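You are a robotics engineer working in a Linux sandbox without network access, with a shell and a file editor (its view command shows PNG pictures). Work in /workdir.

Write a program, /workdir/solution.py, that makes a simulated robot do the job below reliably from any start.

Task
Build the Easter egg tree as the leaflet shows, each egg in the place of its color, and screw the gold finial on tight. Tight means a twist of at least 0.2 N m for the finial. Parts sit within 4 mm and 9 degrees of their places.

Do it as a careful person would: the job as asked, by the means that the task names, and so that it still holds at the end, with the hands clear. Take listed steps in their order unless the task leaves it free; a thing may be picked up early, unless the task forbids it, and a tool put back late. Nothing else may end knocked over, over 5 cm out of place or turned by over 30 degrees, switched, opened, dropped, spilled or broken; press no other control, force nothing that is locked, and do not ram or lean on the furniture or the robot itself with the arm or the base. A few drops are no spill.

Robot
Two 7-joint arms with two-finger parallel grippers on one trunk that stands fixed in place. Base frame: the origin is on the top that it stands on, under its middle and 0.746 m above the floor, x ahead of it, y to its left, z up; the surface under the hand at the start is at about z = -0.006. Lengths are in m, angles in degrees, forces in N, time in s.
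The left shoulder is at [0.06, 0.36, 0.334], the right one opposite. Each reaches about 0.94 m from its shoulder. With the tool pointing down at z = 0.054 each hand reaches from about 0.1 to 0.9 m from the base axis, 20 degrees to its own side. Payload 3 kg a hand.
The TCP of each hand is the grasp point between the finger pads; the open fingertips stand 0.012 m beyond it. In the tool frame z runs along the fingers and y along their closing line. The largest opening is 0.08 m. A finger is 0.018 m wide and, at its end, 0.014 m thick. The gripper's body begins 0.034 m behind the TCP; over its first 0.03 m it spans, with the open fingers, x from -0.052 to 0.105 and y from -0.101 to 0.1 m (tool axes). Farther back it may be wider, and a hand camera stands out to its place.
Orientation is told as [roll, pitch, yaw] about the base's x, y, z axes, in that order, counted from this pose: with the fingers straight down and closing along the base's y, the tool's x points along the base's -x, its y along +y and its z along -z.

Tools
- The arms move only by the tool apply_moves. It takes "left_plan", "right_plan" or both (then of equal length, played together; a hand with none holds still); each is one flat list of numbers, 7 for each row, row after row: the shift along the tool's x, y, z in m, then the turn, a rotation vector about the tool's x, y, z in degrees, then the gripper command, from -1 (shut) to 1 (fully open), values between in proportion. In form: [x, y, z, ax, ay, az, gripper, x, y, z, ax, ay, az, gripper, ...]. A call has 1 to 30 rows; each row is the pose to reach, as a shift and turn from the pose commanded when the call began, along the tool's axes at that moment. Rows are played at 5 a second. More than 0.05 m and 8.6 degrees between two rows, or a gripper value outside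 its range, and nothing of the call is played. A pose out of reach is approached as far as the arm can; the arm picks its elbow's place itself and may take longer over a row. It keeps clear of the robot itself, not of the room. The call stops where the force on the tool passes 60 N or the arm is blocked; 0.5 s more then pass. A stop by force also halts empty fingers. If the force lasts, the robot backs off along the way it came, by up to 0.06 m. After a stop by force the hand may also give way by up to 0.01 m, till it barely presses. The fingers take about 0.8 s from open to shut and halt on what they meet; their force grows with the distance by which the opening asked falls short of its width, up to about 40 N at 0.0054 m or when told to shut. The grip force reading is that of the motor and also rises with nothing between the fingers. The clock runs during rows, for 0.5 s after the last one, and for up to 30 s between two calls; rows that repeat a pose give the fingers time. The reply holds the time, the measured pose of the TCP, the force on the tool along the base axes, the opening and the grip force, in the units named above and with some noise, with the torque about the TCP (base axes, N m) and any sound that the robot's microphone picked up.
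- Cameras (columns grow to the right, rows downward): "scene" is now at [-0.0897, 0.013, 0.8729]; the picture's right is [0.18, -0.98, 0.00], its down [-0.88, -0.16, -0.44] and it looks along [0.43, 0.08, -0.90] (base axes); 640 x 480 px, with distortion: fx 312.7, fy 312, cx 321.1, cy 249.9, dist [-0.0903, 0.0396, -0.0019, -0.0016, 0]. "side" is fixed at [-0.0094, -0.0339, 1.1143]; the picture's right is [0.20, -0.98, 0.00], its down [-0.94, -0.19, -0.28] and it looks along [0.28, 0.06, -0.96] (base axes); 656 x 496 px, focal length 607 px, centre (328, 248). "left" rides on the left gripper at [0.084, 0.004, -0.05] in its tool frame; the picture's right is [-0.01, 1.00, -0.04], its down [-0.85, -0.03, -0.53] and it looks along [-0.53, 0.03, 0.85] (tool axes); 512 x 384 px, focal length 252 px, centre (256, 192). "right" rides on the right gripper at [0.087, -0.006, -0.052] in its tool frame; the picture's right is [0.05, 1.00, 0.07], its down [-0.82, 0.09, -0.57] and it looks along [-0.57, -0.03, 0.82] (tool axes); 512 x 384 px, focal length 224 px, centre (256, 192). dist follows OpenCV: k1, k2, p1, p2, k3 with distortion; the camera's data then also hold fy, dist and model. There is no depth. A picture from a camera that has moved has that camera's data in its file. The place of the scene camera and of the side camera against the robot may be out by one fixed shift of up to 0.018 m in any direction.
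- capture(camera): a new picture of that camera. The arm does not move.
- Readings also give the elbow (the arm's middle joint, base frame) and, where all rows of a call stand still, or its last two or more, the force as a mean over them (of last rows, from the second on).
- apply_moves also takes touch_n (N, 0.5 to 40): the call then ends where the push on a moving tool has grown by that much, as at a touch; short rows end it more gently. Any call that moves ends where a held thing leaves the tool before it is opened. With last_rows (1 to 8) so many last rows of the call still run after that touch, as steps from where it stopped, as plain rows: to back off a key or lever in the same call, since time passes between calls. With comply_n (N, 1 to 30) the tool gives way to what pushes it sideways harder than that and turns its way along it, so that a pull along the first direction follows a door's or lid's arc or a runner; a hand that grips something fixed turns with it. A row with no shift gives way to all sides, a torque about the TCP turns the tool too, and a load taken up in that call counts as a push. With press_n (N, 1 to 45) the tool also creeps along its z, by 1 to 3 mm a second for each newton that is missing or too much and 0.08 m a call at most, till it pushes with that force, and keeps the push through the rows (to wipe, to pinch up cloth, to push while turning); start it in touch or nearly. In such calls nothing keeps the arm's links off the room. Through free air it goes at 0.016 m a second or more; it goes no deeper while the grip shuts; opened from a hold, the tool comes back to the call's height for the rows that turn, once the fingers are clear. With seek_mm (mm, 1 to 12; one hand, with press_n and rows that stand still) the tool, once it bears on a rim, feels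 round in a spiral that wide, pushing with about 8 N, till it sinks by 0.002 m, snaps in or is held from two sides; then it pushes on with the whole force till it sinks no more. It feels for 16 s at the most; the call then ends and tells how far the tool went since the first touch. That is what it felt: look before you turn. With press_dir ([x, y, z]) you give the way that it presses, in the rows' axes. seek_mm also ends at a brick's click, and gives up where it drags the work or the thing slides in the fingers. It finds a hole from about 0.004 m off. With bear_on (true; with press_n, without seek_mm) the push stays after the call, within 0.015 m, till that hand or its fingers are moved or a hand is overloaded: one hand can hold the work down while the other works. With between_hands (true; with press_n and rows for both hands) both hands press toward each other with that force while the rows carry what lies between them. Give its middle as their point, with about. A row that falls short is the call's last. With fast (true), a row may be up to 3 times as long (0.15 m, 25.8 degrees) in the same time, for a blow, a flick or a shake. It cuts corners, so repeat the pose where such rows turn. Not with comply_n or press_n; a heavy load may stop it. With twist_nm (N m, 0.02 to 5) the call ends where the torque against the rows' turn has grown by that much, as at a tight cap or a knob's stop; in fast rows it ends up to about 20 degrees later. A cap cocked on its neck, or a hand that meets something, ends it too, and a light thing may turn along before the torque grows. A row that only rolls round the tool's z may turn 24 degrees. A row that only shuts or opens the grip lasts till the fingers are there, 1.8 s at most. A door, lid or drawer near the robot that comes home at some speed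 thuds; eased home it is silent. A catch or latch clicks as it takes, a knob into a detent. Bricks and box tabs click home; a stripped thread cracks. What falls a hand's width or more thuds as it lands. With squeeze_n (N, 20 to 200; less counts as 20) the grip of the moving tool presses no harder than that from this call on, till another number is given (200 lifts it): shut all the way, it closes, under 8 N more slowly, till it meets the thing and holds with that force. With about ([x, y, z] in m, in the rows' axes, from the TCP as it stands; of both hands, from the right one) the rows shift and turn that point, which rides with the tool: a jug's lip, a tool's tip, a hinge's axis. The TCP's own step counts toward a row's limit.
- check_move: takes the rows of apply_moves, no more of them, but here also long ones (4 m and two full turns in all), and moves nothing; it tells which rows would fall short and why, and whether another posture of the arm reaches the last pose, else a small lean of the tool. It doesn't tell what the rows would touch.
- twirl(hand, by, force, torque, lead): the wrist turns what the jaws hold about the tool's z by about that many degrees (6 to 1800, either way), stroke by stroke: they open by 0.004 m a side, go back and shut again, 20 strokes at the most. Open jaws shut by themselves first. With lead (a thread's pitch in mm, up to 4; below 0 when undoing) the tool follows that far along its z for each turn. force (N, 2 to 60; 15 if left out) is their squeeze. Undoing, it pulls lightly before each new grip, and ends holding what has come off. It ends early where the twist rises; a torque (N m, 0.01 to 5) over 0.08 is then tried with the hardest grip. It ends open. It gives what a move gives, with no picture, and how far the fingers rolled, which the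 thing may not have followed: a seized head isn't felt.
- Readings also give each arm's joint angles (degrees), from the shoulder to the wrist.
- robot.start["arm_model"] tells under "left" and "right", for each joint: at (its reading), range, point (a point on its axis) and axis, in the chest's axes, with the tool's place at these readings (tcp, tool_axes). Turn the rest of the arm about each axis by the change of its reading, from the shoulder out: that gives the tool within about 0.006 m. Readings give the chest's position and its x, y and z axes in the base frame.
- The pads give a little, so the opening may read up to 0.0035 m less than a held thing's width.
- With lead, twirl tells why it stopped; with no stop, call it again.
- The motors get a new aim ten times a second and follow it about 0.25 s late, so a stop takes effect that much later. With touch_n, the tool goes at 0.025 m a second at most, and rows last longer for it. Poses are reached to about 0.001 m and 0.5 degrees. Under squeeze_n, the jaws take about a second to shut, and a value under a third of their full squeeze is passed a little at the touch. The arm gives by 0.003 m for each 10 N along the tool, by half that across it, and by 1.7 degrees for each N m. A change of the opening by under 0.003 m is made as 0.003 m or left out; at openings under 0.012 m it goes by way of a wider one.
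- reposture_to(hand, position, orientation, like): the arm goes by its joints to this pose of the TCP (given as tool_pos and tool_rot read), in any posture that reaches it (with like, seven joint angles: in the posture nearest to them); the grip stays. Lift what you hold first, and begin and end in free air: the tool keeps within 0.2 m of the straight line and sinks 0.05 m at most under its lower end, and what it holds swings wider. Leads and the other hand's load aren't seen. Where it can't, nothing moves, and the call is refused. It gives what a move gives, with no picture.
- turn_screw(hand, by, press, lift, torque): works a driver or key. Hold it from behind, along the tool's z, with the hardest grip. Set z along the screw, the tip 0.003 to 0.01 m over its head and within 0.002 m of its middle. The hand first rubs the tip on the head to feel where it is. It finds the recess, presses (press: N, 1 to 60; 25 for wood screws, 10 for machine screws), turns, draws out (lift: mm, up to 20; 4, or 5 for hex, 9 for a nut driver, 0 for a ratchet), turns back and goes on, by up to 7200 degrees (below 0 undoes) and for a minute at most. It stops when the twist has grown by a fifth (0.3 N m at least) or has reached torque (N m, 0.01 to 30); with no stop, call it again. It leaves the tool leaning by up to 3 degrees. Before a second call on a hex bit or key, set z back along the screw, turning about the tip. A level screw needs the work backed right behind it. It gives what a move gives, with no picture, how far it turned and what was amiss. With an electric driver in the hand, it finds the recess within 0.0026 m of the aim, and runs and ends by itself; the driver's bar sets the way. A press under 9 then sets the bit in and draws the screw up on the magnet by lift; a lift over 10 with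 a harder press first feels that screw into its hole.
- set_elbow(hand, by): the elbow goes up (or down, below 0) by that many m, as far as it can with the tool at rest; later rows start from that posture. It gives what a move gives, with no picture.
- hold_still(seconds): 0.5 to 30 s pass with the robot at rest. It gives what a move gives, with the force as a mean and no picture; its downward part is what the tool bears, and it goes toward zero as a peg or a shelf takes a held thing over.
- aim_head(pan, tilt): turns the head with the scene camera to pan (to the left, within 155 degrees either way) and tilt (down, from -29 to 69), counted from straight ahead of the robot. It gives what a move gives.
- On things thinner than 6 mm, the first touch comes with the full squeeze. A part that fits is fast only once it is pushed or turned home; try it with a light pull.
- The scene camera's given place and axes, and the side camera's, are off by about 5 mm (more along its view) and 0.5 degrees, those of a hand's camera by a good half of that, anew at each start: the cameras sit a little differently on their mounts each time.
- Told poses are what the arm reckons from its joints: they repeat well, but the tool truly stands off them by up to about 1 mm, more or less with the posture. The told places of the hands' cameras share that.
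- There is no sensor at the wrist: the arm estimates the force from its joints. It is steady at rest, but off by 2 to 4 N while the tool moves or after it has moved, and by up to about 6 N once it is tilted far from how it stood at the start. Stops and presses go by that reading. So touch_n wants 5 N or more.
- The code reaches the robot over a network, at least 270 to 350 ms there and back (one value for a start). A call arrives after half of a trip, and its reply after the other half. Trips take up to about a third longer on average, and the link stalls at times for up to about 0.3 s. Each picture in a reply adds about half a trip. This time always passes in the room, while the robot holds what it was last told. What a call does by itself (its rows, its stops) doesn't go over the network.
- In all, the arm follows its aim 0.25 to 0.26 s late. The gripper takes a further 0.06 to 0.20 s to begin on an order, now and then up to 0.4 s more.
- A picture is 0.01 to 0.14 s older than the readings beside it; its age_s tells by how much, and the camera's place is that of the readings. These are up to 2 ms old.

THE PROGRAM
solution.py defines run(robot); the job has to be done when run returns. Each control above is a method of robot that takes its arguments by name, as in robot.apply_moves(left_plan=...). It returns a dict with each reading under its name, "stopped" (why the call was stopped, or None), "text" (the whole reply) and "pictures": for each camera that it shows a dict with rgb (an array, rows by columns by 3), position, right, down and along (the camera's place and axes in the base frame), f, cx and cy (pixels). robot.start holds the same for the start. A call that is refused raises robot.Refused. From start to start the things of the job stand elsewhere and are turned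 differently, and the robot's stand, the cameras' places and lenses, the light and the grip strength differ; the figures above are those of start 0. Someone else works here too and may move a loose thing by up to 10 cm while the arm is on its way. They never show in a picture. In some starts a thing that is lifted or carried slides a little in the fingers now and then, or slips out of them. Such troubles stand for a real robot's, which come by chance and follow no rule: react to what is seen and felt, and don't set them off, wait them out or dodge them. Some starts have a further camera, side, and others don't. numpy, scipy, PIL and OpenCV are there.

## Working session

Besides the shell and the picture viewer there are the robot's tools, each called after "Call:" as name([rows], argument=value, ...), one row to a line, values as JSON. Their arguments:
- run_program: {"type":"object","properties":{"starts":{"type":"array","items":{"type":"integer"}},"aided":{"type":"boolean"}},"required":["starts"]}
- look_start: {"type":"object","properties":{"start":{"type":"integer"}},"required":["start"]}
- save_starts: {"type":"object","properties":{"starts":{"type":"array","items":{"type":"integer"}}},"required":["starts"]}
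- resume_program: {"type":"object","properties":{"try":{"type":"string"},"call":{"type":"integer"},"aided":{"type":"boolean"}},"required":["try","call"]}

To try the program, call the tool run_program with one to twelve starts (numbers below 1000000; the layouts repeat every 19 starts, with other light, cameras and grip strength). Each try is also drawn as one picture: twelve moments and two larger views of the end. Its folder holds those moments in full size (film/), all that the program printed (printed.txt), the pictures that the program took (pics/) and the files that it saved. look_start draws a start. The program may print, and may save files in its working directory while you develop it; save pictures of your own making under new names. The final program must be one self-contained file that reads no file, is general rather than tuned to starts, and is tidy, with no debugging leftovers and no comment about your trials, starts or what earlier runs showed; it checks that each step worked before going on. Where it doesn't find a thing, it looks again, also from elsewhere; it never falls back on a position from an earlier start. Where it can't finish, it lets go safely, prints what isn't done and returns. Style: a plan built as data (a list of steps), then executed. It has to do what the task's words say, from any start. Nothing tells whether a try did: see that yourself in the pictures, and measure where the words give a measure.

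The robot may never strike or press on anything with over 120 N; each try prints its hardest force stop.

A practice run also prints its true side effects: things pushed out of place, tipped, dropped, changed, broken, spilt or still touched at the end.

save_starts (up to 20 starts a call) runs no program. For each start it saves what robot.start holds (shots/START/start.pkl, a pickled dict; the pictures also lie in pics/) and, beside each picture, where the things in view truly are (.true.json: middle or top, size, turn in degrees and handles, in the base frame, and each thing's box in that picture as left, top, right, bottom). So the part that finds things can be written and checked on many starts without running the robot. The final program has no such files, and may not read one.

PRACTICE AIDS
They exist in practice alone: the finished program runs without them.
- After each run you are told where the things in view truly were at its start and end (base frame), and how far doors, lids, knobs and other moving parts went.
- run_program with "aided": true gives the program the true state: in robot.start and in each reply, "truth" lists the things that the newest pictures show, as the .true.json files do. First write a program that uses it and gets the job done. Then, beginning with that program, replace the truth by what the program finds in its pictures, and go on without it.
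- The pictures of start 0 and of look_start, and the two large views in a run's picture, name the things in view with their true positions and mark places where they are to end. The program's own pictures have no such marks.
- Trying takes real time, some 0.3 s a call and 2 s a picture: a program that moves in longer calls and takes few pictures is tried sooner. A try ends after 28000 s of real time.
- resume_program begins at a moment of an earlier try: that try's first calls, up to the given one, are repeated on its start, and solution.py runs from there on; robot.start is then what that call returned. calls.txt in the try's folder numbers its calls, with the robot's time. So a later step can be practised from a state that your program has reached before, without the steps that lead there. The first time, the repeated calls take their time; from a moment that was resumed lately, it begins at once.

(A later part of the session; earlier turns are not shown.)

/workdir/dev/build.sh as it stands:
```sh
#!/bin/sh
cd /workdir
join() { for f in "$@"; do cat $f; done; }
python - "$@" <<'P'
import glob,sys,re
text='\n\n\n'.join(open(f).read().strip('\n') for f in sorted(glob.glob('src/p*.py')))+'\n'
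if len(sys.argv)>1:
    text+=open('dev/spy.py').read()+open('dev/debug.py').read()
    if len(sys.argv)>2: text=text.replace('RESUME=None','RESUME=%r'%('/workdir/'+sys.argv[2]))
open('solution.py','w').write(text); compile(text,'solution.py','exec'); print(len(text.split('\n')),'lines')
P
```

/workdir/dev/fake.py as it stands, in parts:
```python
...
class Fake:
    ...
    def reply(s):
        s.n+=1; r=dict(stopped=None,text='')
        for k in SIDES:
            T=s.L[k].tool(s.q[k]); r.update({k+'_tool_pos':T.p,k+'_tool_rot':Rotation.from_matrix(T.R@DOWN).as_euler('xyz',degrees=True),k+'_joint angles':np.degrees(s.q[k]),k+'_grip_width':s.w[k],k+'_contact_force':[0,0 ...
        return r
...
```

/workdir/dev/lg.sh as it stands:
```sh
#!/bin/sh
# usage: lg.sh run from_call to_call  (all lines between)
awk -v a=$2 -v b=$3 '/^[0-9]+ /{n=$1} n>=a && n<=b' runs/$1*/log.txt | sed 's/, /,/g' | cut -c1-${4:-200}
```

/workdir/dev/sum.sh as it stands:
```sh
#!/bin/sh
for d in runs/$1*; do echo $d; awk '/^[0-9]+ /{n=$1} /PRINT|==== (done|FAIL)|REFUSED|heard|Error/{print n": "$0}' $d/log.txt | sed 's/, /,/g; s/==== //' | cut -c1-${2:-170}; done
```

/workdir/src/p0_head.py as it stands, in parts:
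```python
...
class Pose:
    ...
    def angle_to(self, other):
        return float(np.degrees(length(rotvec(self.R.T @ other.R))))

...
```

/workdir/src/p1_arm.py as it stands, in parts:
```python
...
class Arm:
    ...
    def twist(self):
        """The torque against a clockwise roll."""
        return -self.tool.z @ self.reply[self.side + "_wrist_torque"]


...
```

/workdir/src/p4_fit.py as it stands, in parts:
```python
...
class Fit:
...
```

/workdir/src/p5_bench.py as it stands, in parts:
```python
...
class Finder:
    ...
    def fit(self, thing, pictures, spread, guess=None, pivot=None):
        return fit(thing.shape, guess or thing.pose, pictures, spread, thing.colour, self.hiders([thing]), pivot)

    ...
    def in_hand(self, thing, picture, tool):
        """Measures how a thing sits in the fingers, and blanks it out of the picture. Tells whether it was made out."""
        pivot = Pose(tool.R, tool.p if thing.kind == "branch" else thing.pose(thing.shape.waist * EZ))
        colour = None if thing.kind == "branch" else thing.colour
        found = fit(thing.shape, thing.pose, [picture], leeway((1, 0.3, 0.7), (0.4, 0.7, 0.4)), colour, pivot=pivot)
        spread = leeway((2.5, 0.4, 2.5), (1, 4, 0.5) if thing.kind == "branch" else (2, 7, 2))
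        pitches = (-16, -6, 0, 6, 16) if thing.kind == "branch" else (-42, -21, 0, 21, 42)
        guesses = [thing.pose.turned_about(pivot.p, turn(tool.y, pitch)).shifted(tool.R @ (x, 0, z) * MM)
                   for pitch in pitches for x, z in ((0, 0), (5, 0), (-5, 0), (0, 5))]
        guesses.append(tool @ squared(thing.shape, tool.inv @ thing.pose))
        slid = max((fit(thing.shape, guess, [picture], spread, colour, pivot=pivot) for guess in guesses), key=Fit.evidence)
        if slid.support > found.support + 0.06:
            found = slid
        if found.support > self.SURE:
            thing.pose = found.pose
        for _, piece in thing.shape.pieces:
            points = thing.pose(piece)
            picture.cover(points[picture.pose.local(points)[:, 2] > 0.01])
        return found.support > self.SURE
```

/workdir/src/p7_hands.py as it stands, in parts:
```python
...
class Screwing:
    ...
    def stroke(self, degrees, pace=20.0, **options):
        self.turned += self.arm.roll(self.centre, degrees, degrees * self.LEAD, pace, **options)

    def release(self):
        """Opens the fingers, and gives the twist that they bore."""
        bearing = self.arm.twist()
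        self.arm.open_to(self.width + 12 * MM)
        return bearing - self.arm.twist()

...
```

```bash
cd /workdir && cat src/p4_fit.py; cat dev/a9.py | head -50
```

```text
# ---------------------------------------------------------------- fitting a shape to pictures

def tint(rgb):
    """A colour without its brightness: a point in a plane, with grey at the origin. White is 1 in rgb."""
    return rgb @ np.array([[1, 0], [-0.5, 0.866], [-0.5, -0.866]], np.float32) / (rgb.sum(-1, keepdims=True) + 0.08)


def likeness(tints, colour):
    """How well tints agree with a colour, which shade deepens and light bleaches."""
    depth = np.clip(tints @ unit(colour), 0.7 * length(colour), 2.5 * length(colour))
    return np.exp(-0.5 * ((tints - depth[..., None] * unit(colour)) ** 2).sum(-1) / (0.05 + 0.25 * depth) ** 2)


def hue_gap(a, b):
    return abs(wrap(heading(a) - heading(b)))


def colour_name(colour):
    hues = {"pink": -20, "yellow": 50, "green": 135, "blue": -150, "purple": -85}
    return min(hues, key=lambda name: hue_gap(colour, level(hues[name])))


def ball_colour(pictures, centre, radius):
    """The tint that the pictures show on a ball."""
    disc, found = np.vstack([circle(12) * radius * share for share in (0.3, 0.55, 0.75)]), [np.zeros((1, 3))]
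    for picture in pictures:
        uv = picture.project(Pose(swing(EZ, centre - picture.pose.p), centre)(disc))
        found.append((picture.sample(uv) / picture.white)[picture.sees(uv)])
    return np.median(tint(np.vstack(found)), axis=0)


def hidden_by(balls, eye, points):
    """Which points lie behind any of the balls."""
    if not len(balls) or not len(points):
        return np.zeros(len(points), bool)
    offsets, radii = balls[:, :3] - eye, balls[:, 3]
    along = unit(points - eye) @ offsets.T
    crossed = (offsets ** 2).sum(1) - along ** 2 < radii ** 2
    return (crossed & (along > 0) & (along < length(points - eye)[:, None])).any(1)


class Traces:
    """The edges that the pictures show across a shape's expected edges, within so many pixels."""

    def __init__(self, shape, pose, pictures, reach, colour, hiders):
        steps, rows = np.arange(-np.ceil(reach) - 2, np.ceil(reach) + 2.1, 0.5), []
        for k, picture in enumerate(pictures):
            points, uv, normals, sorts = shape.edges(picture, pose)
            clear = ~hidden_by(hiders, picture.pose.p, pose(points))
            points, uv, normals = points[clear], uv[clear], normals[clear]
            across = uv[:, None] + steps[:, None] * normals[:, None]
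            colours = sum(picture.sample(across + aside * normals[:, None, ::-1] * [1, -1]) for aside in (-1, 0, 1))
            local = picture.pose.local(pose(points))
            planes = np.c_[normals, -(normals * local[:, :2]).sum(1) / local[:, 2]] @ picture.pose.R.T * picture.f / local[:, 2:]
            rows.append((points, planes, colours / 3 / picture.white, np.full(len(uv), k), sorts[clear]))
        self.points, self.planes, colours, self.view, self.sorts = (np.concatenate(part) for part in zip(*rows))
        self.places = pose(self.points)
        slope = length(colours[:, 2:] - colours[:, :-2])
        before, here, after = slope[:, 2:-4], slope[:, 3:-3], slope[:, 4:-2]
        self.offsets = steps[4:-4] + np.clip(0.25 * (after - before) / np.maximum(2 * here - before - after, 1e-9), -0.25, 0.25)
        contrast = here / (0.15 + colours[:, 4:-4].mean(-1))
        self.merits = contrast ** 2 / (contrast ** 2 + 0.08 ** 2) * (here >= before) * (here > after)
        paleness = colours.min(-1)
        self.merits *= (paleness[:, 5:-3] - paleness[:, 3:-5]) * self.sorts[:, None] >= 0
        if colour is not None:
            outline = self.sorts == OUTLINE
            alike = likeness(tint(colours[outline]), colour)
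            self.merits[outline] *= np.minimum(1, 0.3 + alike[:, :-8]) * (1 - 0.35 * alike[:, 8:])

    def moved(self, places):
        """How many pixels each edge moves outward when its point goes to a new place."""
        return ((places - self.places) * self.planes).sum(1)

    def pulls(self, places, blur):
        """For each edge, how many pixels off the pictures have it, and how sure that is."""
        misses = self.offsets - self.moved(places)[:, None]
        weights = self.merits ** 2 * np.exp(-0.5 * (misses / blur[:, None]) ** 2)
        total = weights.sum(1)
        return (weights * misses).sum(1) / (total + 1e-9), total / (total + 0.1)

    def agreement(self, places):
        misses = self.offsets - self.moved(places)[:, None]
        return (self.merits * np.exp(-0.5 * (misses / 0.7) ** 2)).max(1, initial=0)


@dataclass
class Fit:
    pose: Pose
    support: float = 0.0  # the share of the shape's edges that the pictures bear out
    by_view: np.ndarray = None
    count: int = 0
    stretch: float = 1.0

    def evidence(self):
        return self.count * (self.support - 0.3)


def leeway(shift, degrees, stretch=0.0):
    """How far a shape may be off: in mm along the three axes, in degrees about them, and in size."""
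    return np.r_[np.broadcast_to(shift, 3) * MM, np.radians(np.broadcast_to(degrees, 3)), stretch] + 1e-9


def fit(shape, guess, pictures, spread, colour=None, hiders=NO_BALLS, pivot=None):
    """Moves a shape till its edges lie on those in the pictures; the spread is along and about the pivot's axes."""
    pivot = pivot or Pose(p=guess.p)
    change, pose, blur_share = np.zeros(7), guess, 1.0

    def effects(traces):
        levers = pose(traces.points) - pivot(change[:3])
        return np.c_[traces.planes @ pivot.R, np.cross(levers, traces.planes) @ pivot.R,
                     (traces.points @ pose.R.T * traces.planes).sum(1)] * spread

    traces = Traces(shape, pose, pictures, 2, colour, hiders) if pictures else None
    for last in (False, False, False, True):
        if traces is None or len(traces.points) < 12:
            return Fit(guess, by_view=np.full(len(pictures), np.nan))
        widest = np.percentile(length(effects(traces)), 90) * blur_share
        traces = Traces(shape, pose, pictures, np.clip(2.2 * widest, 2, 30), colour, hiders)
        for _ in range(5):
            jacobian = effects(traces)
            blur = np.clip(length(jacobian) * blur_share, 0.5, 14)
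            misses, sure = traces.pulls(pose(traces.points * (1 + change[6])), blur)
            weighted = jacobian.T * (sure / (4 * blur ** 2))
            change += spread * np.linalg.solve(weighted @ jacobian + np.eye(7), weighted @ misses - change / spread)
            pose = pivot.nudged(change) @ pivot.inv @ guess
            blur_share *= 0.6 if last else 0.84
    agreement = traces.agreement(pose(traces.points * (1 + change[6])))
    counts = np.bincount(traces.view, minlength=len(pictures))
    by_view = np.bincount(traces.view, agreement, len(pictures)) / np.where(counts < 10, np.nan, counts)
    return Fit(pose, agreement.sum() / max(len(agreement), 12), by_view, len(agreement), 1 + change[6])

"""in-hand recovery after a pretended slide"""
from dev.st import *
import re
rng=np.random.default_rng(0); kind=sys.argv[1]; res=[]
for run in sorted(glob.glob('runs/033*')):
    run=run[5:]; S=shots(run); B=load_state(sorted(glob.glob('runs/%s/state_*'%run))[0][5:])
    L=open('runs/%s/log.txt'%run).read().split('\n'); ns=[int(L[i-1].split()[0]) for i,l in enumerate(L) if 'in hand' in l and 'capture' in L[i-1]]
    done=set()
    for s in S:
        if s['n'] not in ns or s['tag'] in done or not s['tag'].startswith('thread on'): continue
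        done.add(s['tag']); name=s['tag'][14:]; t=[t for t in B.bench.things if t.name==name][0]
        u=[u for u in s['truth'] if u['name']==name]
        if not u: continue
        p=shot(B,s); yaw=heading(p.tool.y)+90
        true=Pose(turn(EZ,yaw),np.array(u[0]['centre'])-EZ*(t.shape.top-t.shape.foot)/2); o=[]
        for k in range(4):
            d=rng.normal(size=2); d=d/length(d)*rng.uniform(2,5)*MM*(k>0)
            t.pose=true.turned_about(p.tool.p,turn(p.tool.y,rng.uniform(-5,5)*(k>1))).shifted(p.tool.R@(d[0],0,d[1]*0.7))
            before=t.pose; ok=B.finder.in_hand(t,shot(B,s),p.tool)
            e=true.local(t.pose.p)*1000; o.append('%s %4.1f>%4.1f z%4.1f a%3.1f'%('+' if ok else '-',true.local(before.p)[0]*1000,e[0],e[2],t.pose.angle_to(true))); res.append((k,max(abs(e[0]),abs(e[2])*0.5)))
        print(run[-1],name[:8].ljust(8),'%2.0f'%(length(true.p-p.tool.p)*1000),'%3.0f'%np.degrees(np.arcsin(p.tool.x[2])),' | '.join(o))
res=np.array(res); print([np.mean(res[res[:,0]==k,1]<1.9).round(2) for k in range(4)],res[res[:,0]==0,1].max())
```

```bash
cd /workdir && python - <<'E'
from dev.ed import sub
sub('''        slid = max((fit(thing.shape, guess, [picture], spread, colour, pivot=pivot) for guess in guesses), key=Fit.evidence)
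        if slid.support > found.support + 0.06:
            found = slid
''','''        fits = [fit(thing.shape, guess, [picture], spread, colour, pivot=pivot) for guess in guesses]
        better = [slid for slid in fits if slid.support - found.support > 0.05 + min(slid.pose.angle_to(thing.pose), 24) / 200]
        found = max(better, key=Fit.evidence, default=found)
''')
E
grep -n "in_hand" dev/*.py | head; cat dev/tw.sh; dev/tw.sh 036_start26 | tail -32; dev/tw.sh 036_start24 | tail -18
```

```text
dev/a9.py:19:            before=t.pose; ok=B.finder.in_hand(t,shot(B,s),p.tool)
dev/debug.py:40:hook(Finder,'in_hand',lambda s,a,k,r,t,b:log('    in hand',r,'sup %.2f/%.2f'%(LAST[-22].support,max(f.support for f in LAST[-21:])),'d',_f((a[0].pose.p-b.p)@a[2].R),_f(rotvec(a[0].pose.R@b.R.T)@a[2].R,57.3),true_of(a[0]),'%.1fs'%t),lambda s,*a:a[0].pose)
dev/fake.py:27:    def in_hand(s,*a): return True
#!/bin/sh
# twists per stroke
for d in runs/$1*; do python - $d <<'E'
import re,sys
L=open(sys.argv[1]+'/log.txt').read(); a=L.find('STEP screw'); b=L.find('The finial takes')
rows=[m for m in (re.match(r'(\d+) [\d.]+ apply (\w) (\[.*?\]) (\[.*?\]) F (\[.*?\]) (\S+) w (\S+)(.*)',l) for l in L[a:b].split('\n')) if m]
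out=[]
for p,q in zip(rows,rows[1:]):
    if 'torque grew' in p[8]: out.append('S')
    if p[2]==q[2] and float(q[7])-float(p[7])>0.008 and eval(p[3])[2]>0.15: out.append('%.2f'%(float(p[6])-float(q[6])))
print(sys.argv[1],' '.join(out))
E
done
runs/036_start26 -0.05 -0.01 0.02 0.01 0.00 -0.02 0.13 S 1.15 0.98
runs/036_start24 -0.08 -0.04 -0.01 -0.01 -0.02 -0.01 -0.01 S 0.26 0.39 0.38 0.39 0.32 0.84
```

```bash
cd /workdir && dev/tw.sh 035; dev/tw.sh 036; for s in 26 24; do n=$(dev/sum.sh 036_start$s | grep "finial takes" | cut -d: -f1); dev/lg.sh 036_start$s $((n-16)) $n 200; echo; done
```

```text
runs/035_start19 -0.02 0.04 0.00 -0.07 -0.01 0.02 0.22 0.41
runs/035_start4 -0.01 0.01 -0.01 -0.02 -0.04 -0.06 -0.01 0.04 S 0.24 0.45
runs/035_start5 -0.03 -0.01 -0.02 0.03 0.02 0.00 -0.05 0.03 S 0.39 0.39 0.44
runs/035_start6 -0.02 0.01 -0.04 0.03 0.00 0.00 0.08 S 0.01 -0.03 0.05 S 0.32 0.44
runs/035_start7 0.18 0.02 -0.02 -0.17 -0.07 -0.04 -0.03 S 0.35 0.37 0.51
runs/035_start8 -0.02 -0.01 -0.01 -0.03 -0.01 0.01 S 0.42 0.41
runs/036_start20 0.00 -0.03 -0.05 -0.03 0.01 0.11 S 0.32 0.39 0.41
runs/036_start21 -0.07 0.00 0.00 -0.01 -0.01 -0.02 -0.01 S 0.26 0.43
runs/036_start22 -0.01 0.02 -0.08 0.03 -0.02 -0.01 0.11 S 0.25 0.31 0.40 0.35 0.41
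runs/036_start23 -0.11 0.01 0.00 0.03 0.04 0.01 -0.06 S 0.27 0.40 0.46
runs/036_start24 -0.08 -0.04 -0.01 -0.01 -0.02 -0.01 -0.01 S 0.26 0.39 0.38 0.39 0.32 0.84
runs/036_start25 -0.02 0.00 -0.05 -0.01 0.01 -0.02 0.02 0.00 S 0.26 0.24 0.42
runs/036_start26 -0.05 -0.01 0.02 0.01 0.00 -0.02 0.13 S 1.15 0.98
408 733.7 apply l [0.3666,-0.0146,0.215] [-0.1,-0.1,135.6] F [2.0,-1.1,-0.5] -0.01 w 0.0285  
409 735.3 apply l [0.3665,-0.0143,0.2149] [-0.1,-0.1,119.7] F [3.5,-0.3,0.8] -0.11 w 0.0285  
410 736.5 apply l [0.3668,-0.0143,0.2148] [0.0,-0.1,119.7] F [1.4,0.4,0.7] -0.09 w 0.0403  
411 740.1 apply l [0.3668,-0.0136,0.2148] [0.4,-0.1,33.6] F [0.7,0.0,0.4] -0.04 w 0.0403  
412 741.4 apply l [0.3668,-0.0135,0.2147] [0.4,-0.1,33.6] F [0.3,0.5,0.3] 0.03 w 0.0282  
413 744.8 apply l [0.3669,-0.014,0.2139] [0.0,-0.1,135.8] F [0.0,-1.0,-0.7] 0.13 w 0.0282  
414 746.4 apply l [0.3668,-0.0141,0.2139] [-0.1,-0.2,119.8] F [0.6,-0.9,0.7] 0.16 w 0.028  
415 747.6 apply l [0.3668,-0.014,0.2138] [-0.1,-0.2,119.2] F [0.4,-1.2,0.1] 0.03 w 0.04  
416 751.2 apply l [0.3664,-0.0139,0.2141] [0.4,-0.2,34.1] F [0.0,1.6,0.5] -0.08 w 0.04  
417 752.4 apply l [0.3666,-0.014,0.214] [0.4,-0.2,33.8] F [1.0,0.9,0.7] -0.08 w 0.0283  
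418 753.7 apply l [0.3667,-0.0139,0.2143] [0.1,-0.4,16.3] F [1.7,0.1,1.0] -0.02 w 0.0282  ['stopped in row 3 (left hand): the torque grew by the amount asked; the commanded pose is now the measured on
419 755.3 apply l [0.3676,-0.0141,0.2142] [0.0,0.0,2.6] F [3.1,-2.6,1.0] 1.12 w 0.0282  
420 756.5 apply l [0.3666,-0.014,0.2144] [0.5,-0.1,0.4] F [0.2,-0.5,0.2] -0.03 w 0.0402  
421 757.5 apply l [0.3668,-0.0139,0.2144] [0.1,0.5,0.4] F [-0.3,-0.8,-0.1] -0.05 w 0.0402  
422 758.8 apply l [0.3667,-0.0138,0.2143] [0.1,0.4,0.5] F [-1.0,0.3,0.6] -0.05 w 0.0285  
423 760.4 apply l [0.3681,-0.0138,0.2144] [0.0,0.4,-14.1] F [3.3,-0.8,-0.8] 0.91 w 0.0285  
424 761.6 apply l [0.3673,-0.0141,0.2143] [0.0,0.4,-15.6] F [1.5,-0.4,-1.5] -0.07 w 0.0405  
PRINT The finial takes 0.98 N m after 5.0 turns.

470 817.0 apply l [0.3721,0.0736,0.2104] [0.0,0.0,178.6] F [0.5,0.4,0.3] 0.03 w 0.0398  
471 818.2 apply l [0.3721,0.074,0.2102] [0.0,0.0,178.6] F [0.5,2.2,0.6] 0.12 w 0.0278  
472 819.8 apply l [0.3725,0.0746,0.21] [0.1,0.0,163.3] F [0.5,-0.3,-0.2] 0.48 w 0.0278  
473 821.0 apply l [0.3713,0.0736,0.2101] [0.1,0.0,162.7] F [1.1,0.4,-0.5] 0.09 w 0.0398  
474 822.2 apply l [0.3713,0.0741,0.21] [0.1,0.0,162.8] F [1.4,2.5,-0.5] 0.07 w 0.0278  
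475 823.8 apply l [0.3725,0.0746,0.21] [0.0,0.1,147.5] F [1.8,2.2,-1.0] 0.51 w 0.0278  
476 825.0 apply l [0.3714,0.0747,0.21] [0.0,0.1,147.0] F [1.6,-0.7,0.5] 0.13 w 0.0398  
477 828.4 apply l [0.3722,0.0742,0.2104] [0.1,-0.2,38.8] F [0.1,1.5,0.2] 0.21 w 0.0398  
478 829.6 apply l [0.3722,0.0739,0.2104] [0.1,-0.2,38.7] F [0.1,-0.3,-0.2] 0.2 w 0.0276  
479 831.1 apply l [0.3721,0.0743,0.2104] [0.1,-0.2,23.5] F [0.9,-0.9,1.2] 0.66 w 0.0276  
480 832.4 apply l [0.3721,0.0743,0.2103] [0.1,-0.2,22.9] F [1.9,-0.9,1.2] 0.27 w 0.0396  
481 833.5 apply l [0.3722,0.0742,0.2103] [0.1,-0.2,23.0] F [1.8,-1.0,1.7] 0.32 w 0.0276  
482 835.1 apply l [0.3723,0.0745,0.2104] [0.1,-0.3,7.8] F [3.3,1.1,-0.5] 0.5 w 0.0276  
483 836.3 apply l [0.3719,0.0743,0.2103] [0.2,0.2,6.7] F [1.6,-0.9,-1.2] 0.18 w 0.0396  
484 837.7 apply l [0.3719,0.0744,0.2102] [0.1,0.2,6.7] F [1.1,-0.8,-1.5] 0.26 w 0.0276  
485 839.3 apply l [0.3728,0.0749,0.2102] [0.1,0.2,-8.4] F [1.7,2.6,0.8] 0.91 w 0.0276  
486 840.5 apply l [0.3717,0.0737,0.2102] [0.2,0.2,-9.5] F [1.6,-0.1,0.7] 0.07 w 0.0396  
PRINT The finial takes 0.84 N m after 6.0 turns.
```

```bash
cd /workdir && grep -n "better = " src/p5_bench.py && python - <<'E'
from dev.ed import sub
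sub('''        return bearing - self.arm.twist()

    def tighten(self):
        """Tells whether the finial has run down its thread and come tight. The fingers end open.

        While it runs freely it is spun. Each stroke ends in a slow pull, whose twist is measured at rest.
        """
''','''        return bearing - self.arm.twist()

    def pull(self):
        """A short slow stroke, no harder than is good for the thread. Gives its twist; the fingers end open."""
        self.stroke(self.PULL, pace=2, twist_nm=self.HARDEST)
        at_limit = "torque" in (self.arm.reply["stopped"] or "")
        return max(self.release(), self.HARDEST * at_limit)

    def tighten(self):
        """Tells whether the finial has run down its thread and come tight. It is spun for as long as it runs freely."""
''')
sub('''            self.stroke(self.PULL, pace=4)
            twists.append(self.release())
''','''            twists.append(self.pull())
''')
sub('''    TIGHT = 0.4  # N m; twice what is asked, since the readings are rough
''','''    TIGHT, HARDEST = 0.4, 0.6  # N m; well over what is asked, since the readings are rough
''')
E
dev/build.sh debug; python -c "import solution"; sed -n 1,200p dev/debug.py | cut -c1-220 | head -90
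```

```text
262:        better = [slid for slid in fits if slid.support - found.support > 0.05 + min(slid.pose.angle_to(thing.pose), 24) / 200]
2457 lines

# ---- development wrapper
import builtins,traceback
_run=run; _print=builtins.print; SPY=[None]; BUILD=[None]
import sys
def print(*a):
    _print(*a); log('PRINT',*a)
    if sys.exc_info()[0] not in (None,Trouble): log('BUG',traceback.format_exc()); _print('BUG',traceback.format_exc())
def _f(v,k=1000,n=1): return np.round(np.asarray(v)*k,n).tolist()
def true_of(t):
    if t.pose is None or not SPY[0].truth: return ''
    c=t.pose((0,0,(t.shape.top-t.shape.foot)/2)); U=[u for u in SPY[0].truth if t.kind in u['name'] and (t.kind in('bead','stand') or u['name'].split()[0]==t.name.split()[0])]
    if not U: return ''
    u=min(U,key=lambda u:length(c-u['centre'])); return 'ERR %s tilt %.0f/%s'%(_f(c-u['centre']),angle_between(t.pose.z,EZ),u['tilt'])+(' yaw %.1f/%s'%(heading(t.pose.x),u['yaw']) if t.kind=='branch' else '')
def hook(cls,name,after,before=None):
    old=getattr(cls,name)
    def new(s,*a,**k):
        t0=time.time(); b=before and before(s,*a,**k); r=old(s,*a,**k); after(s,a,k,r,time.time()-t0,b); return r
    setattr(cls,name,new)
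def state(B):
    tag=SPY[0].n
    keep=[(o,o.robot) for o in [B,B.eyes,*B.arms]]
    for o,_ in keep: o.robot=None
    import types
    class P(pickle.Pickler):
        def persistent_id(s,o):
            if isinstance(o,(type,types.FunctionType)) and getattr(o,'__module__',None)==Builder.__module__: return o.__qualname__
    try: P(open('state_%d.pkl'%tag,'wb')).dump(B)
    except Exception as e: log('no state',e)
    for o,r in keep: o.robot=r
def load_state(path):
    class U(pickle.Unpickler):
        def persistent_load(s,n): return eval(n,globals())
    return U(open(path,'rb')).load()
def _step(s,step):
    BUILD[0]=s; SPY[0].tag=step.text; log('==== STEP',step.text,'call',SPY[0].n); state(s)
hook(Builder,'attempt',lambda s,a,k,r,t,b:log('==== done' if r else '==== FAILED',a[0].text,'%.0fs'%t,true_of(a[0].thing) if a[0].thing else ''),_step)
hook(Builder,'prepare',lambda s,a,k,r,t,b:[log('scale',s.bench.kit.scale,'stand',_f(s.bench.stand.pose.p),heading(s.bench.mat.x),'%.0fs'%t)]+[log('  ',x.name,x.state,x.pose and _f(x.pose.p),true_of(x)) for x in s.bench.t
hook(Finder,'fit',lambda s,a,k,r,t,b:(len(a)<4 or r.support>0.3) and len(a[1]) and log('    fit',a[0].name,'sup %.2f n %d'%(r.support,r.count),'d',_f(r.pose.p-b.p),'%.1f'%r.pose.angle_to(b)),lambda s,*a,**k:a[3] if len(a
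hook(Finder,'in_hand',lambda s,a,k,r,t,b:log('    in hand',r,'sup %.2f/%.2f'%(LAST[-22].support,max(f.support for f in LAST[-21:])),'d',_f((a[0].pose.p-b.p)@a[2].R),_f(rotvec(a[0].pose.R@b.R.T)@a[2].R,57.3),true_of(a[0])
hook(Finder,'find_lost',lambda s,a,k,r,t,b:log('  find_lost',r,'%.1fs'%t,[(x.name,x.state,x.pose and _f(x.pose.p),true_of(x)) for x in b][:3]),lambda s,*a:s.bench.having('lost'))
hook(Planner,'to_take',lambda s,a,k,r,t,b:log('  to_take',a[0].name,'ghost' if len(a)>2 else '',r and (round(float(r[0]),2),r[1].arm.side,_f(r[1].path[-1].p),'tilt %.0f'%np.degrees(np.arcsin(r[1].path[-1].x[2]))),'%.1fs'
hook(Handler,'approach',lambda s,a,k,r,t,b:log('  seat',_f(r[1].p),'goal',_f(a[0].pose.p)))
hook(Builder,'sits',lambda s,a,k,r,t,b:log('  sits',a[0].thing.name,r))
LAST=[None]; _fit=fit
def fit(*a,**k):
    LAST.append(_fit(*a,**k)); del LAST[:-30]; return LAST[-1]
def patch_state(B):
    for a in B.arms: a.trail=getattr(a,'trail',[]); a.failures=getattr(a,'failures',[]); a.hand=Hand(a.told_mount,a.side); a.linkage.owners=np.concatenate([np.full(len(balls), link) for link, balls in a.linkage.bulk])
Builder.TRIES=4
RESUME=None
def run(robot):
    robot=SPY[0]=Spy(robot); t0=time.time()
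    try:
        if RESUME:
            B=load_state(RESUME); robot.n=int(RESUME.split('_')[-1][:-4])
            for o in [B,B.eyes,*B.arms]: o.robot=robot
            patch_state(B)
            B.plan,full=[s for s in B.plan],B.plan
            for step in full:
                if not step.done and not B.attempt(step) and step.action not in (Builder.clear_ground,Builder.set_egg): break
            B.finish()
        else: _run(robot)
        B=BUILD[0]
        if B and robot.truth:
            robot.capture(camera='scene')
            for s in B.plan:
                if s.thing: log('FINAL',s.text,s.thing.state,true_of(s.thing))
    except Exception: log(traceback.format_exc()); raise
    finally:
        pickle.dump(dict(start=robot.start,shots=robot.shots),open('shots.pkl','wb')); import resource; print('wall %.0f robot %.0f calls %d rss %d'%(time.time()-t0,robot.wall,robot.n,resource.getrusage(0).ru_maxrss/1000
```

```bash
cd /workdir && grep -c "def pull" solution.py && df -h . | tail -1 && du -sh runs
```

```text
2
/dev/vda        252G  5.6G   76G   7% /
4.2G	runs
```

Call:
run_program(starts=[23,42,38,39,40,41], aided=true)

```text
start 23: the program ran to its end; ended at 1415 s after 790 calls; force stops 0; side effects: none; picture: runs/037_start23/film.png
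truly, at the start (base frame, m): longest branch middle [0.361, 0.321, 0.024], turned 112.0 degrees; spacer bead middle [0.232, 0.234, 0.016], turned -31.0 degrees; pink peg egg middle [0.41, -0.121, 0.024], turned 6.0 degrees; blue peg egg middle [0.558, -0.265, 0.024], turned 77.0 degrees; long branch middle [0.455, 0.331, 0.024], turned 103.0 degrees; spacer bead middle [0.457, 0.008, 0.016], turned -102.0 degrees; yellow peg egg middle [0.479, -0.098, 0.024], turned 71.0 degrees; green peg egg middle [0.329, 0.185, 0.024], turned 128.0 degrees; short branch middle [0.277, 0.318, 0.024], turned -82.0 degrees; spacer bead middle [0.19, 0.303, 0.016], turned 27.0 degrees; blue peg egg middle [0.601, -0.121, 0.009], turned 86.0 degrees; pink peg egg middle [0.327, -0.086, 0.024], turned 31.0 degrees; shortest branch middle [0.409, 0.335, 0.024], turned -77.0 degrees; spacer bead middle [0.368, -0.372, 0.008], turned -63.0 degrees; green peg egg middle [0.404, -0.187, 0.024], turned 58.0 degrees; yellow peg egg middle [0.484, -0.317, 0.016], turned 86.0 degrees
truly, at the end (base frame, m): longest branch middle [0.404, 0.096, 0.059], turned 96.0 degrees; spacer bead middle [0.404, 0.096, 0.073], turned -74.0 degrees; pink peg egg middle [0.41, 0.021, 0.156], turned -159.0 degrees; blue peg egg middle [0.417, -0.028, 0.081], turned 32.0 degrees; long branch middle [0.404, 0.096, 0.097], turned -175.0 degrees; spacer bead middle [0.404, 0.096, 0.11], turned -54.0 degrees; yellow peg egg middle [0.458, 0.1, 0.193], turned -169.0 degrees; green peg egg middle [0.506, 0.105, 0.118], turned -22.0 degrees; short branch middle [0.404, 0.096, 0.134], turned -85.0 degrees; spacer bead middle [0.404, 0.096, 0.185], turned 102.0 degrees; blue peg egg middle [0.398, 0.17, 0.156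], turned 4.0 degrees; pink peg egg middle [0.392, 0.219, 0.081], turned -74.0 degrees; shortest branch middle [0.404, 0.095, 0.171], turned -175.0 degrees; spacer bead middle [0.404, 0.095, 0.148], turned 0.0 degrees; green peg egg middle [0.349, 0.091, 0.193], turned 104.0 degrees; yellow peg egg middle [0.303, 0.087, 0.118], turned 162.0 degrees
The finial takes 0.43 N m after 5.6 turns.
To set the blue egg on the short branch: the blue egg does not go down to its place.
The tree is built and its finial is tight.
wall 2082 robot 1938 calls 790 rss 493

start 42: the program ran to its end; ended at 1230 s after 711 calls; force stops 0; side effects: none; picture: runs/037_start42/film.png
truly, at the start (base frame, m): longest branch middle [0.361, 0.321, 0.024], turned 112.0 degrees; spacer bead middle [0.232, 0.234, 0.016], turned -31.0 degrees; pink peg egg middle [0.41, -0.121, 0.024], turned 6.0 degrees; blue peg egg middle [0.558, -0.265, 0.024], turned 77.0 degrees; long branch middle [0.455, 0.331, 0.024], turned 103.0 degrees; spacer bead middle [0.457, 0.008, 0.016], turned -102.0 degrees; yellow peg egg middle [0.479, -0.098, 0.024], turned 71.0 degrees; green peg egg middle [0.329, 0.185, 0.024], turned 128.0 degrees; short branch middle [0.277, 0.318, 0.024], turned -82.0 degrees; spacer bead middle [0.19, 0.303, 0.016], turned 27.0 degrees; blue peg egg middle [0.598, -0.129, 0.009], turned 70.0 degrees; pink peg egg middle [0.327, -0.086, 0.024], turned 31.0 degrees; shortest branch middle [0.409, 0.335, 0.024], turned -77.0 degrees; spacer bead middle [0.367, -0.368, 0.008], turned -63.0 degrees; green peg egg middle [0.404, -0.187, 0.024], turned 58.0 degrees; yellow peg egg middle [0.484, -0.317, 0.016], turned 87.0 degrees
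truly, at the end (base frame, m): longest branch middle [0.405, 0.094, 0.059], turned 94.0 degrees; spacer bead middle [0.405, 0.094, 0.11], turned -109.0 degrees; pink peg egg middle [0.407, 0.019, 0.155], turned 20.0 degrees; blue peg egg middle [0.414, -0.031, 0.081], turned 32.0 degrees; long branch middle [0.405, 0.094, 0.097], turned -179.0 degrees; spacer bead middle [0.405, 0.094, 0.073], turned 119.0 degrees; yellow peg egg middle [0.461, 0.094, 0.193], turned -169.0 degrees; green peg egg middle [0.508, 0.096, 0.118], turned 8.0 degrees; short branch middle [0.405, 0.094, 0.134], turned -89.0 degrees; spacer bead middle [0.405, 0.094, 0.185], turned 39.0 degrees; blue peg egg middle [0.403, 0.168, 0.156], turned 11.0 degrees; pink peg egg middle [0.396, 0.217, 0.081], turned -89.0 degrees; shortest branch middle [0.405, 0.094, 0.171], turned -180.0 degrees; spacer bead middle [0.405, 0.094, 0.148], turned -100.0 degrees; green peg egg middle [0.349, 0.094, 0.193], turned 163.0 degrees; yellow peg egg middle [0.303, 0.092, 0.119], turned -168.0 degrees
The finial takes 0.60 N m after 5.3 turns.
To set the blue egg on the short branch: the fingers did not close on the blue egg.
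The tree is built and its finial is tight.
wall 1782 robot 1649 calls 711 rss 505

start 38: the program ran to its end; ended at 1310 s after 738 calls; force stops 0; side effects: none; picture: runs/037_start38/film.png
truly, at the start (base frame, m): longest branch middle [0.361, 0.333, 0.024], turned 86.0 degrees; spacer bead middle [0.472, -0.049, 0.016], turned -168.0 degrees; pink peg egg middle [0.499, 0.13, 0.024], turned 79.0 degrees; blue peg egg middle [0.437, -0.224, 0.024], turned -119.0 degrees; long branch middle [0.488, 0.333, 0.024], turned 80.0 degrees; spacer bead middle [0.218, 0.259, 0.016], turned -115.0 degrees; yellow peg egg middle [0.269, 0.018, 0.024], turned 102.0 degrees; green peg egg middle [0.446, -0.298, 0.024], turned 145.0 degrees; short branch middle [0.275, 0.324, 0.024], turned 80.0 degrees; spacer bead middle [0.17, 0.17, 0.008], turned 75.0 degrees; blue peg egg middle [0.36, -0.131, 0.024], turned -44.0 degrees; pink peg egg middle [0.574, -0.316, 0.009], turned 97.0 degrees; shortest branch middle [0.421, 0.334, 0.024], turned 102.0 degrees; spacer bead middle [0.144, -0.044, 0.008], turned 6.0 degrees; green peg egg middle [0.522, -0.203, 0.024], turned -56.0 degrees; yellow peg egg middle [0.348, -0.3, 0.024], turned -141.0 degrees
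truly, at the end (base frame, m): longest branch middle [0.4, 0.081, 0.06], turned 91.0 degrees; spacer bead middle [0.4, 0.08, 0.074], turned -159.0 degrees; pink peg egg middle [0.397, 0.207, 0.082], turned -41.0 degrees; blue peg egg middle [0.402, -0.045, 0.082], turned 61.0 degrees; long branch middle [0.4, 0.08, 0.098], turned 1.0 degrees; spacer bead middle [0.4, 0.08, 0.15], turned -12.0 degrees; yellow peg egg middle [0.456, 0.081, 0.196], turned 25.0 degrees; green peg egg middle [0.504, 0.082, 0.12], turned 25.0 degrees; short branch middle [0.4, 0.08, 0.136], turned 91.0 degrees; spacer bead middle [0.4, 0.08, 0.188], turned 118.0 degrees; blue peg egg middle [0.4, 0.156, 0.158], turned 136.0 degrees; pink peg egg middle [0.401, 0.004, 0.158], turned -170.0 degrees; shortest branch middle [0.4, 0.08, 0.174], turned -179.0 degrees; spacer bead middle [0.4, 0.08, 0.112], turned -129.0 degrees; green peg egg middle [0.344, 0.08, 0.196], turned -86.0 degrees; yellow peg egg middle [0.296, 0.079, 0.12], turned -22.0 degrees
To screw the finial on tight: something nearby is not where it was.
The finial takes 0.43 N m after 5.3 turns.
The tree is built and its finial is tight.
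wall 1688 robot 1524 calls 738 rss 450

start 39: the program ran to its end; ended at 1030 s after 600 calls; force stops 0; side effects: none; picture: runs/037_start39/film.png
truly, at the start (base frame, m): longest branch middle [0.417, 0.273, 0.02], turned 79.0 degrees; spacer bead middle [0.23, -0.021, 0.012], turned -44.0 degrees; pink peg egg middle [0.399, -0.274, 0.02], turned 70.0 degrees; blue peg egg middle [0.349, -0.149, 0.02], turned -6.0 degrees; long branch middle [0.536, 0.258, 0.02], turned 84.0 degrees; spacer bead middle [0.277, 0.33, 0.012], turned 0.0 degrees; yellow peg egg middle [0.317, -0.196, 0.02], turned 153.0 degrees; green peg egg middle [0.584, -0.249, 0.006], turned -18.0 degrees; short branch middle [0.344, 0.281, 0.02], turned 87.0 degrees; spacer bead middle [0.221, 0.176, 0.005], turned 105.0 degrees; blue peg egg middle [0.508, -0.384, 0.012], turned -27.0 degrees; pink peg egg middle [0.448, -0.362, 0.012], turned -31.0 degrees; shortest branch middle [0.471, 0.261, 0.02], turned 82.0 degrees; spacer bead middle [0.485, -0.068, 0.012], turned -145.0 degrees; green peg egg middle [0.382, -0.21, 0.02], turned 105.0 degrees; yellow peg egg middle [0.272, 0.232, 0.02], turned 168.0 degrees
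truly, at the end (base frame, m): longest branch middle [0.42, 0.044, 0.053], turned 83.0 degrees; spacer bead middle [0.42, 0.044, 0.066], turned 104.0 degrees; pink peg egg middle [0.433, 0.161, 0.073], turned -66.0 degrees; blue peg egg middle [0.428, 0.115, 0.144], turned 99.0 degrees; long branch middle [0.42, 0.044, 0.088], turned -6.0 degrees; spacer bead middle [0.42, 0.045, 0.172], turned -153.0 degrees; yellow peg egg middle [0.472, 0.038, 0.179], turned 138.0 degrees; green peg egg middle [0.369, 0.051, 0.179], turned 173.0 degrees; short branch middle [0.42, 0.045, 0.123], turned 83.0 degrees; spacer bead middle [0.42, 0.044, 0.101], turned -46.0 degrees; blue peg egg middle [0.407, -0.072, 0.073], turned -132.0 degrees; pink peg egg middle [0.412, -0.026, 0.144], turned 134.0 degrees; shortest branch middle [0.42, 0.045, 0.159], turned 173.0 degrees; spacer bead middle [0.42, 0.045, 0.136], turned 2.0 degrees; green peg egg middle [0.515, 0.033, 0.109], turned -150.0 degrees; yellow peg egg middle [0.325, 0.055, 0.109], turned 48.0 degrees
The finial takes 0.52 N m after 4.4 turns.
The tree is built and its finial is tight.
wall 1402 robot 1293 calls 600 rss 383

start 40: the program ran to its end; ended at 1280 s after 727 calls; force stops 0; side effects: none; picture: runs/037_start40/film.png
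truly, at the start (base frame, m): longest branch middle [0.344, 0.278, 0.028], turned 89.0 degrees; spacer bead middle [0.169, 0.05, 0.013], turned -135.0 degrees; pink peg egg middle [0.347, -0.322, 0.028], turned 0.0 degrees; blue peg egg middle [0.206, 0.274, 0.028], turned 28.0 degrees; long branch middle [0.445, 0.265, 0.028], turned -93.0 degrees; spacer bead middle [0.098, -0.032, 0.013], turned 113.0 degrees; yellow peg egg middle [0.397, -0.209, 0.028], turned 44.0 degrees; green peg egg middle [0.325, -0.183, 0.028], turned -86.0 degrees; short branch middle [0.28, 0.286, 0.028], turned 90.0 degrees; spacer bead middle [0.482, -0.093, 0.021], turned -142.0 degrees; blue peg egg middle [0.35, -0.117, 0.028], turned -147.0 degrees; pink peg egg middle [0.551, -0.215, 0.014], turned -29.0 degrees; shortest branch middle [0.395, 0.267, 0.028], turned 93.0 degrees; spacer bead middle [0.38, -0.284, 0.021], turned -35.0 degrees; green peg egg middle [0.232, -0.176, 0.028], turned -148.0 degrees; yellow peg egg middle [0.445, -0.369, 0.02], turned -143.0 degrees
truly, at the end (base frame, m): longest branch middle [0.373, 0.047, 0.062], turned 92.0 degrees; spacer bead middle [0.373, 0.047, 0.111], turned 100.0 degrees; pink peg egg middle [0.368, 0.166, 0.083], turned 120.0 degrees; blue peg egg middle [0.379, -0.072, 0.083], turned -31.0 degrees; long branch middle [0.374, 0.046, 0.098], turned 1.0 degrees; spacer bead middle [0.374, 0.047, 0.183], turned -23.0 degrees; yellow peg egg middle [0.275, 0.045, 0.119], turned -121.0 degrees; green peg egg middle [0.32, 0.047, 0.19], turned 124.0 degrees; short branch middle [0.374, 0.047, 0.134], turned 91.0 degrees; spacer bead middle [0.373, 0.047, 0.075], turned -66.0 degrees; blue peg egg middle [0.373, 0.119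, 0.154], turned 108.0 degrees; pink peg egg middle [0.375, -0.025, 0.155], turned -48.0 degrees; shortest branch middle [0.374, 0.047, 0.17], turned -180.0 degrees; spacer bead middle [0.374, 0.047, 0.147], turned -83.0 degrees; green peg egg middle [0.471, 0.048, 0.119], turned 137.0 degrees; yellow peg egg middle [0.427, 0.047, 0.19], turned 127.0 degrees
The finial takes 0.47 N m after 6.0 turns.
The tree is built and its finial is tight.
wall 1662 robot 1516 calls 727 rss 366

start 41: the program ran to its end; ended at 565 s after 327 calls; force stops 0; side effects: none; picture: runs/037_start41/film.png
truly, at the start (base frame, m): longest branch middle [0.429, 0.289, 0.027], turned 75.0 degrees; spacer bead middle [0.421, -0.205, 0.019], turned 145.0 degrees; pink peg egg middle [0.504, -0.196, 0.027], turned -92.0 degrees; blue peg egg middle [0.349, -0.159, 0.027], turned 17.0 degrees; long branch middle [0.545, 0.292, 0.027], turned 83.0 degrees; spacer bead middle [0.489, -0.339, 0.019], turned -13.0 degrees; yellow peg egg middle [0.381, -0.056, 0.027], turned 126.0 degrees; green peg egg middle [0.253, -0.121, 0.027], turned -148.0 degrees; short branch middle [0.358, 0.289, 0.027], turned 73.0 degrees; spacer bead middle [0.211, 0.069, 0.011], turned 167.0 degrees; blue peg egg middle [0.474, -0.12, 0.027], turned -49.0 degrees; pink peg egg middle [0.454, -0.238, 0.027], turned -154.0 degrees; shortest branch middle [0.491, 0.279, 0.027], turned -97.0 degrees; spacer bead middle [0.23, -0.002, 0.019], turned 69.0 degrees; green peg egg middle [0.336, -0.326, 0.027], turned -170.0 degrees; yellow peg egg middle [0.262, 0.233, 0.027], turned 87.0 degrees
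truly, at the end (base frame, m): longest branch middle [0.426, 0.047, 0.063], turned 83.0 degrees; spacer bead middle [0.421, -0.205, 0.019], turned 145.0 degrees; pink peg egg middle [0.504, -0.196, 0.027], turned -92.0 degrees; blue peg egg middle [0.349, -0.159, 0.027], turned 17.0 degrees; long branch middle [0.426, 0.047, 0.1], turned -176.0 degrees; spacer bead middle [0.426, 0.048, 0.114], turned -91.0 degrees; yellow peg egg middle [0.276, -0.214, 0.027], turned 6.0 degrees; green peg egg middle [0.253, -0.121, 0.027], turned -148.0 degrees; short branch middle [0.473, 0.019, 0.084], turned 109.0 degrees; spacer bead middle [0.211, 0.069, 0.011], turned 167.0 degrees; blue peg egg middle [0.474, -0.12, 0.027], turned -49.0 degrees; pink peg egg middle [0.454, -0.238, 0.027], turned -154.0 degrees; shortest branch middle [0.491, 0.279, 0.027], turned -97.0 degrees; spacer bead middle [0.426, 0.047, 0.076], turned -57.0 degrees; green peg egg middle [0.336, -0.326, 0.027], turned -170.0 degrees; yellow peg egg middle [0.262, 0.233, 0.027], turned 87.0 degrees
To thread on the short branch: the short branch is not seen in its place.
A short branch is nowhere to be seen.
To thread on the short branch: the part for it is not to be found.
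To thread on the short branch: the part for it is not to be found.
To thread on the short branch: the part for it is not to be found.
Not done: thread on the short branch; thread a bead on the short branch; thread on the shortest branch; thread a bead on the shortest branch; screw the finial on tight; set the blue egg on the longest branch; set the pink egg on the longest branch; set the green egg on the long branch; set the yellow egg on the long branch; set the pink egg on the short branch; set the blue egg on the short branch; set the yellow egg on the shortest branch; set the green egg on the shortest branch; look the tree over
wall 560 robot 448 calls 327 rss 402
```

```bash
cd /workdir && dev/sum.sh 037_start41 | head -12; n=$(grep "STEP thread on the short" runs/037_start41/log.txt | awk '{print $NF}'); dev/lg.sh 037_start41 $n $((n+34)) 200
```

```text
runs/037_start41
87: done clear the ground round the stand 95s 
109: done thread on the longest branch 37s ERR [0.5,-0.8,-0.7] tilt 0/0 yaw -96.6/83.0
131: 131 238.0 apply l [0.4243,0.0472,0.1817] [0.4,0.7,0.4] F [0.6,1.3,1.1] -0.04 w 0.0442  ['heard: thud']
133: done thread a bead on the longest branch 35s ERR [-0.2,-0.4,-1.1] tilt 0/0
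154: done thread on the long branch 38s ERR [0.3,0.4,-1.2] tilt 0/0 yaw -6.3/174.0
177: done thread a bead on the long branch 32s ERR [0.8,-0.3,-0.8] tilt 0/0
235: PRINT To thread on the short branch: the short branch is not seen in its place.
324: PRINT A short branch is nowhere to be seen.
324: PRINT To thread on the short branch: the part for it is not to be found.
324: PRINT To thread on the short branch: the part for it is not to be found.
324: PRINT To thread on the short branch: the part for it is not to be found.
177 capture right #50
    fit bead sup 0.62 n 56 d [-0.9,0.2,1.6] 1.8
  sits bead True
==== done thread a bead on the long branch 32s ERR [0.8,-0.3,-0.8] tilt 0/0
==== STEP thread on the short branch call 177
  to_take short branch  (5.53,'left',[380.1,361.0,30.1],'tilt -20') 0.3s
178 318.7 apply l [0.4351,0.4128,0.3344] [-0.1,0.0,8.0] F [-0.6,0.3,2.5] 0.0 w 0.0421  
179 320.7 repos r [0.4368,-0.321,0.3343] [0.1,-0.3,6.1] F [0.8,-0.1,-1.4] -0.05 w 0.0439 [6,-30,0,148,0,62,0] 
180 323.4 repos l [0.4348,0.3772,0.2097] [-11.6,-9.7,-52.0] F [0.0,0.7,1.9] -0.11 w 0.0421 [-3,-16,-5,155,18,47,-73] 
181 326.1 repos l [0.3853,0.3792,0.096] [0.8,-20.0,-107.3] F [1.1,1.1,1.4] -0.08 w 0.0421 [5,-1,-12,162,36,32,-147] 
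182 capture left #51
    fit shortest branch sup 0.75 n 167 d [-0.3,0.6,0.3] 0.0
    fit short branch sup 0.75 n 158 d [-0.3,0.8,0.4] 0.4
183 329.6 apply l [0.38,0.3618,0.0446] [0.7,-20.0,-107.2] F [0.7,0.2,1.5] -0.08 w 0.0421  
184 331.0 apply l [0.38,0.3616,0.0309] [0.7,-20.0,-107.2] F [0.1,1.0,1.7] -0.29 w 0.0421  
185 capture left #52
    fit shortest branch sup 0.55 n 81 d [0.0,0.1,0.3] 0.1
    fit short branch sup 0.62 n 158 d [0.0,-0.3,0.1] 0.2
186 332.5 apply l [0.3798,0.3615,0.0298] [0.7,-20.0,-107.6] F [-0.5,0.9,2.9] -0.25 w 0.0421  
187 333.5 apply l [0.3799,0.3614,0.0308] [0.7,-20.0,-107.1] F [-1.3,1.0,2.7] -0.28 w 0.0421  
188 335.3 apply l [0.3798,0.3614,0.0307] [0.7,-20.0,-107.2] F [-1.4,1.2,2.7] -0.28 w 0.0258  
189 337.3 apply l [0.385,0.3801,0.0962] [0.7,-19.9,-107.2] F [0.0,-0.3,-2.0] -0.38 w 0.0258  
190 339.2 repos l [0.4515,0.2665,0.2276] [0.9,-19.5,-102.3] F [0.4,1.1,0.0] -0.37 w 0.0258 [12,-15,-4,152,26,46,-113] 
191 340.9 repos l [0.4582,0.1356,0.2755] [0.7,-20.0,-97.2] F [-0.5,2.4,1.6] -0.24 w 0.0258 [25,-14,0,145,27,45,-91] 
192 capture left #53
    in hand True sup 0.83/0.85 d [-0.3,-0.1,0.8] [0.0,0.0,-0.2] ERR [-0.5,-0.8,-0.4] tilt 0/0 yaw 83.8/84.0 0.3s
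193 342.8 apply l [0.4171,0.1405,0.2751] [0.7,-20.0,-96.7] F [1.2,1.1,2.2] -0.11 w 0.0258  
194 capture left #54
    in hand True sup 0.85/0.86 d [-0.3,-0.0,0.2] [0.0,-0.0,-0.0] ERR [-0.1,-1.0,-0.8] tilt 0/0 yaw 83.8/84.0 0.3s
    fit bead sup 0.66 n 89 d [-0.5,0.8,0.1] 0.0
  seat [434.2,123.1,141.4] goal [425.3,47.5,132.0]
195 345.3 apply l [0.4336,0.1236,0.2289] [0.6,-19.9,-96.7] F [0.6,1.8,-0.1] -0.34 w 0.0258  
196 346.3 apply l [0.4349,0.1225,0.2289] [0.6,-19.9,-97.3] F [0.8,1.5,-0.5] -0.47 w 0.0258  
197 347.3 apply l [0.4337,0.1234,0.2302] [0.7,-19.9,-96.8] F [0.7,1.5,-0.7] -0.41 w 0.0258  
198 350.1 apply l [0.434,0.1221,0.1899] [0.6,-20.1,-96.8] F [-1.0,-2.2,2.4] 0.01 w 0.0258  ['touch']
199 351.4 apply l [0.4344,0.122,0.1891] [0.6,-20.2,-96.8] F [-1.5,-1.7,2.2] -0.02 w 0.0258  ['touch']
200 353.6 apply l [0.4173,0.1408,0.276] [0.5,-19.5,-96.7] F [0.1,1.3,1.3] -0.23 w 0.0258  
201 354.8 repos l [0.4578,0.1371,0.2763] [0.7,-20.0,-96.8] F [-1.3,1.2,2.0] -0.25 w 0.0258 [25,-14,0,145,27,45,-91] 
202 capture left #55
    in hand True sup 0.50/0.84 d [-3.0,-0.4,-7.8] [-0.2,-5.8,0.3] ERR [-0.8,-1.3,-0.1] tilt 6/6 yaw 83.3/83.0 0.3s
203 356.9 apply l [0.4174,0.1421,0.2755] [0.7,-20.0,-96.8] F [1.1,0.3,0.1] -0.18 w 0.0258  
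204 capture left #56
    in hand True sup 0.86/0.86 d [0.2,0.0,-0.1] [-0.1,0.0,0.0] ERR [-0.5,-0.8,0.1] tilt 6/6 yaw 83.3/83.0 0.3s
    fit bead sup 0.71 n 87 d [0.3,0.3,0.1] 0.0
205 358.9 repos l [0.4576,0.133,0.2773] [0.2,-14.3,-96.6] F [-1.2,0.2,0.7] -0.21 w 0.0258 [23,-13,3,144,20,46,-84] 
206 capture left #57
    in hand True sup 0.86/0.86 d [0.1,0.0,-0.1] [-0.1,0.0,-0.0] ERR [-0.6,-1.2,0.1] tilt 0/0 yaw 83.4/83.0 0.3s
207 360.8 apply l [0.4176,0.1368,0.2768] [0.2,-14.3,-96.6] F [-0.3,-0.8,1.0] -0.13 w 0.0258  
208 capture left #58
    in hand True sup 0.84/0.84 d [-0.1,-0.0,0.1] [0.0,-0.0,0.0] ERR [-0.4,-1.0,-0.2] tilt 0/0 yaw 83.4/83.0 0.3s
    fit bead sup 0.69 n 87 d [-0.0,0.5,0.2] 0.0
  seat [434.5,123.4,141.1] goal [425.5,48.4,132.3]
209 363.2 apply l [0.4345,0.1228,0.2287] [0.2,-14.3,-96.6] F [-0.3,0.1,1.8] -0.1 w 0.0258  
210 364.2 apply l [0.4343,0.1239,0.2288] [0.1,-13.8,-96.1] F [0.7,0.1,1.4] -0.2 w 0.0258  
211 365.2 apply l [0.4344,0.1233,0.2283] [0.2,-14.3,-96.6] F [0.4,1.0,1.9] -0.21 w 0.0258  
```

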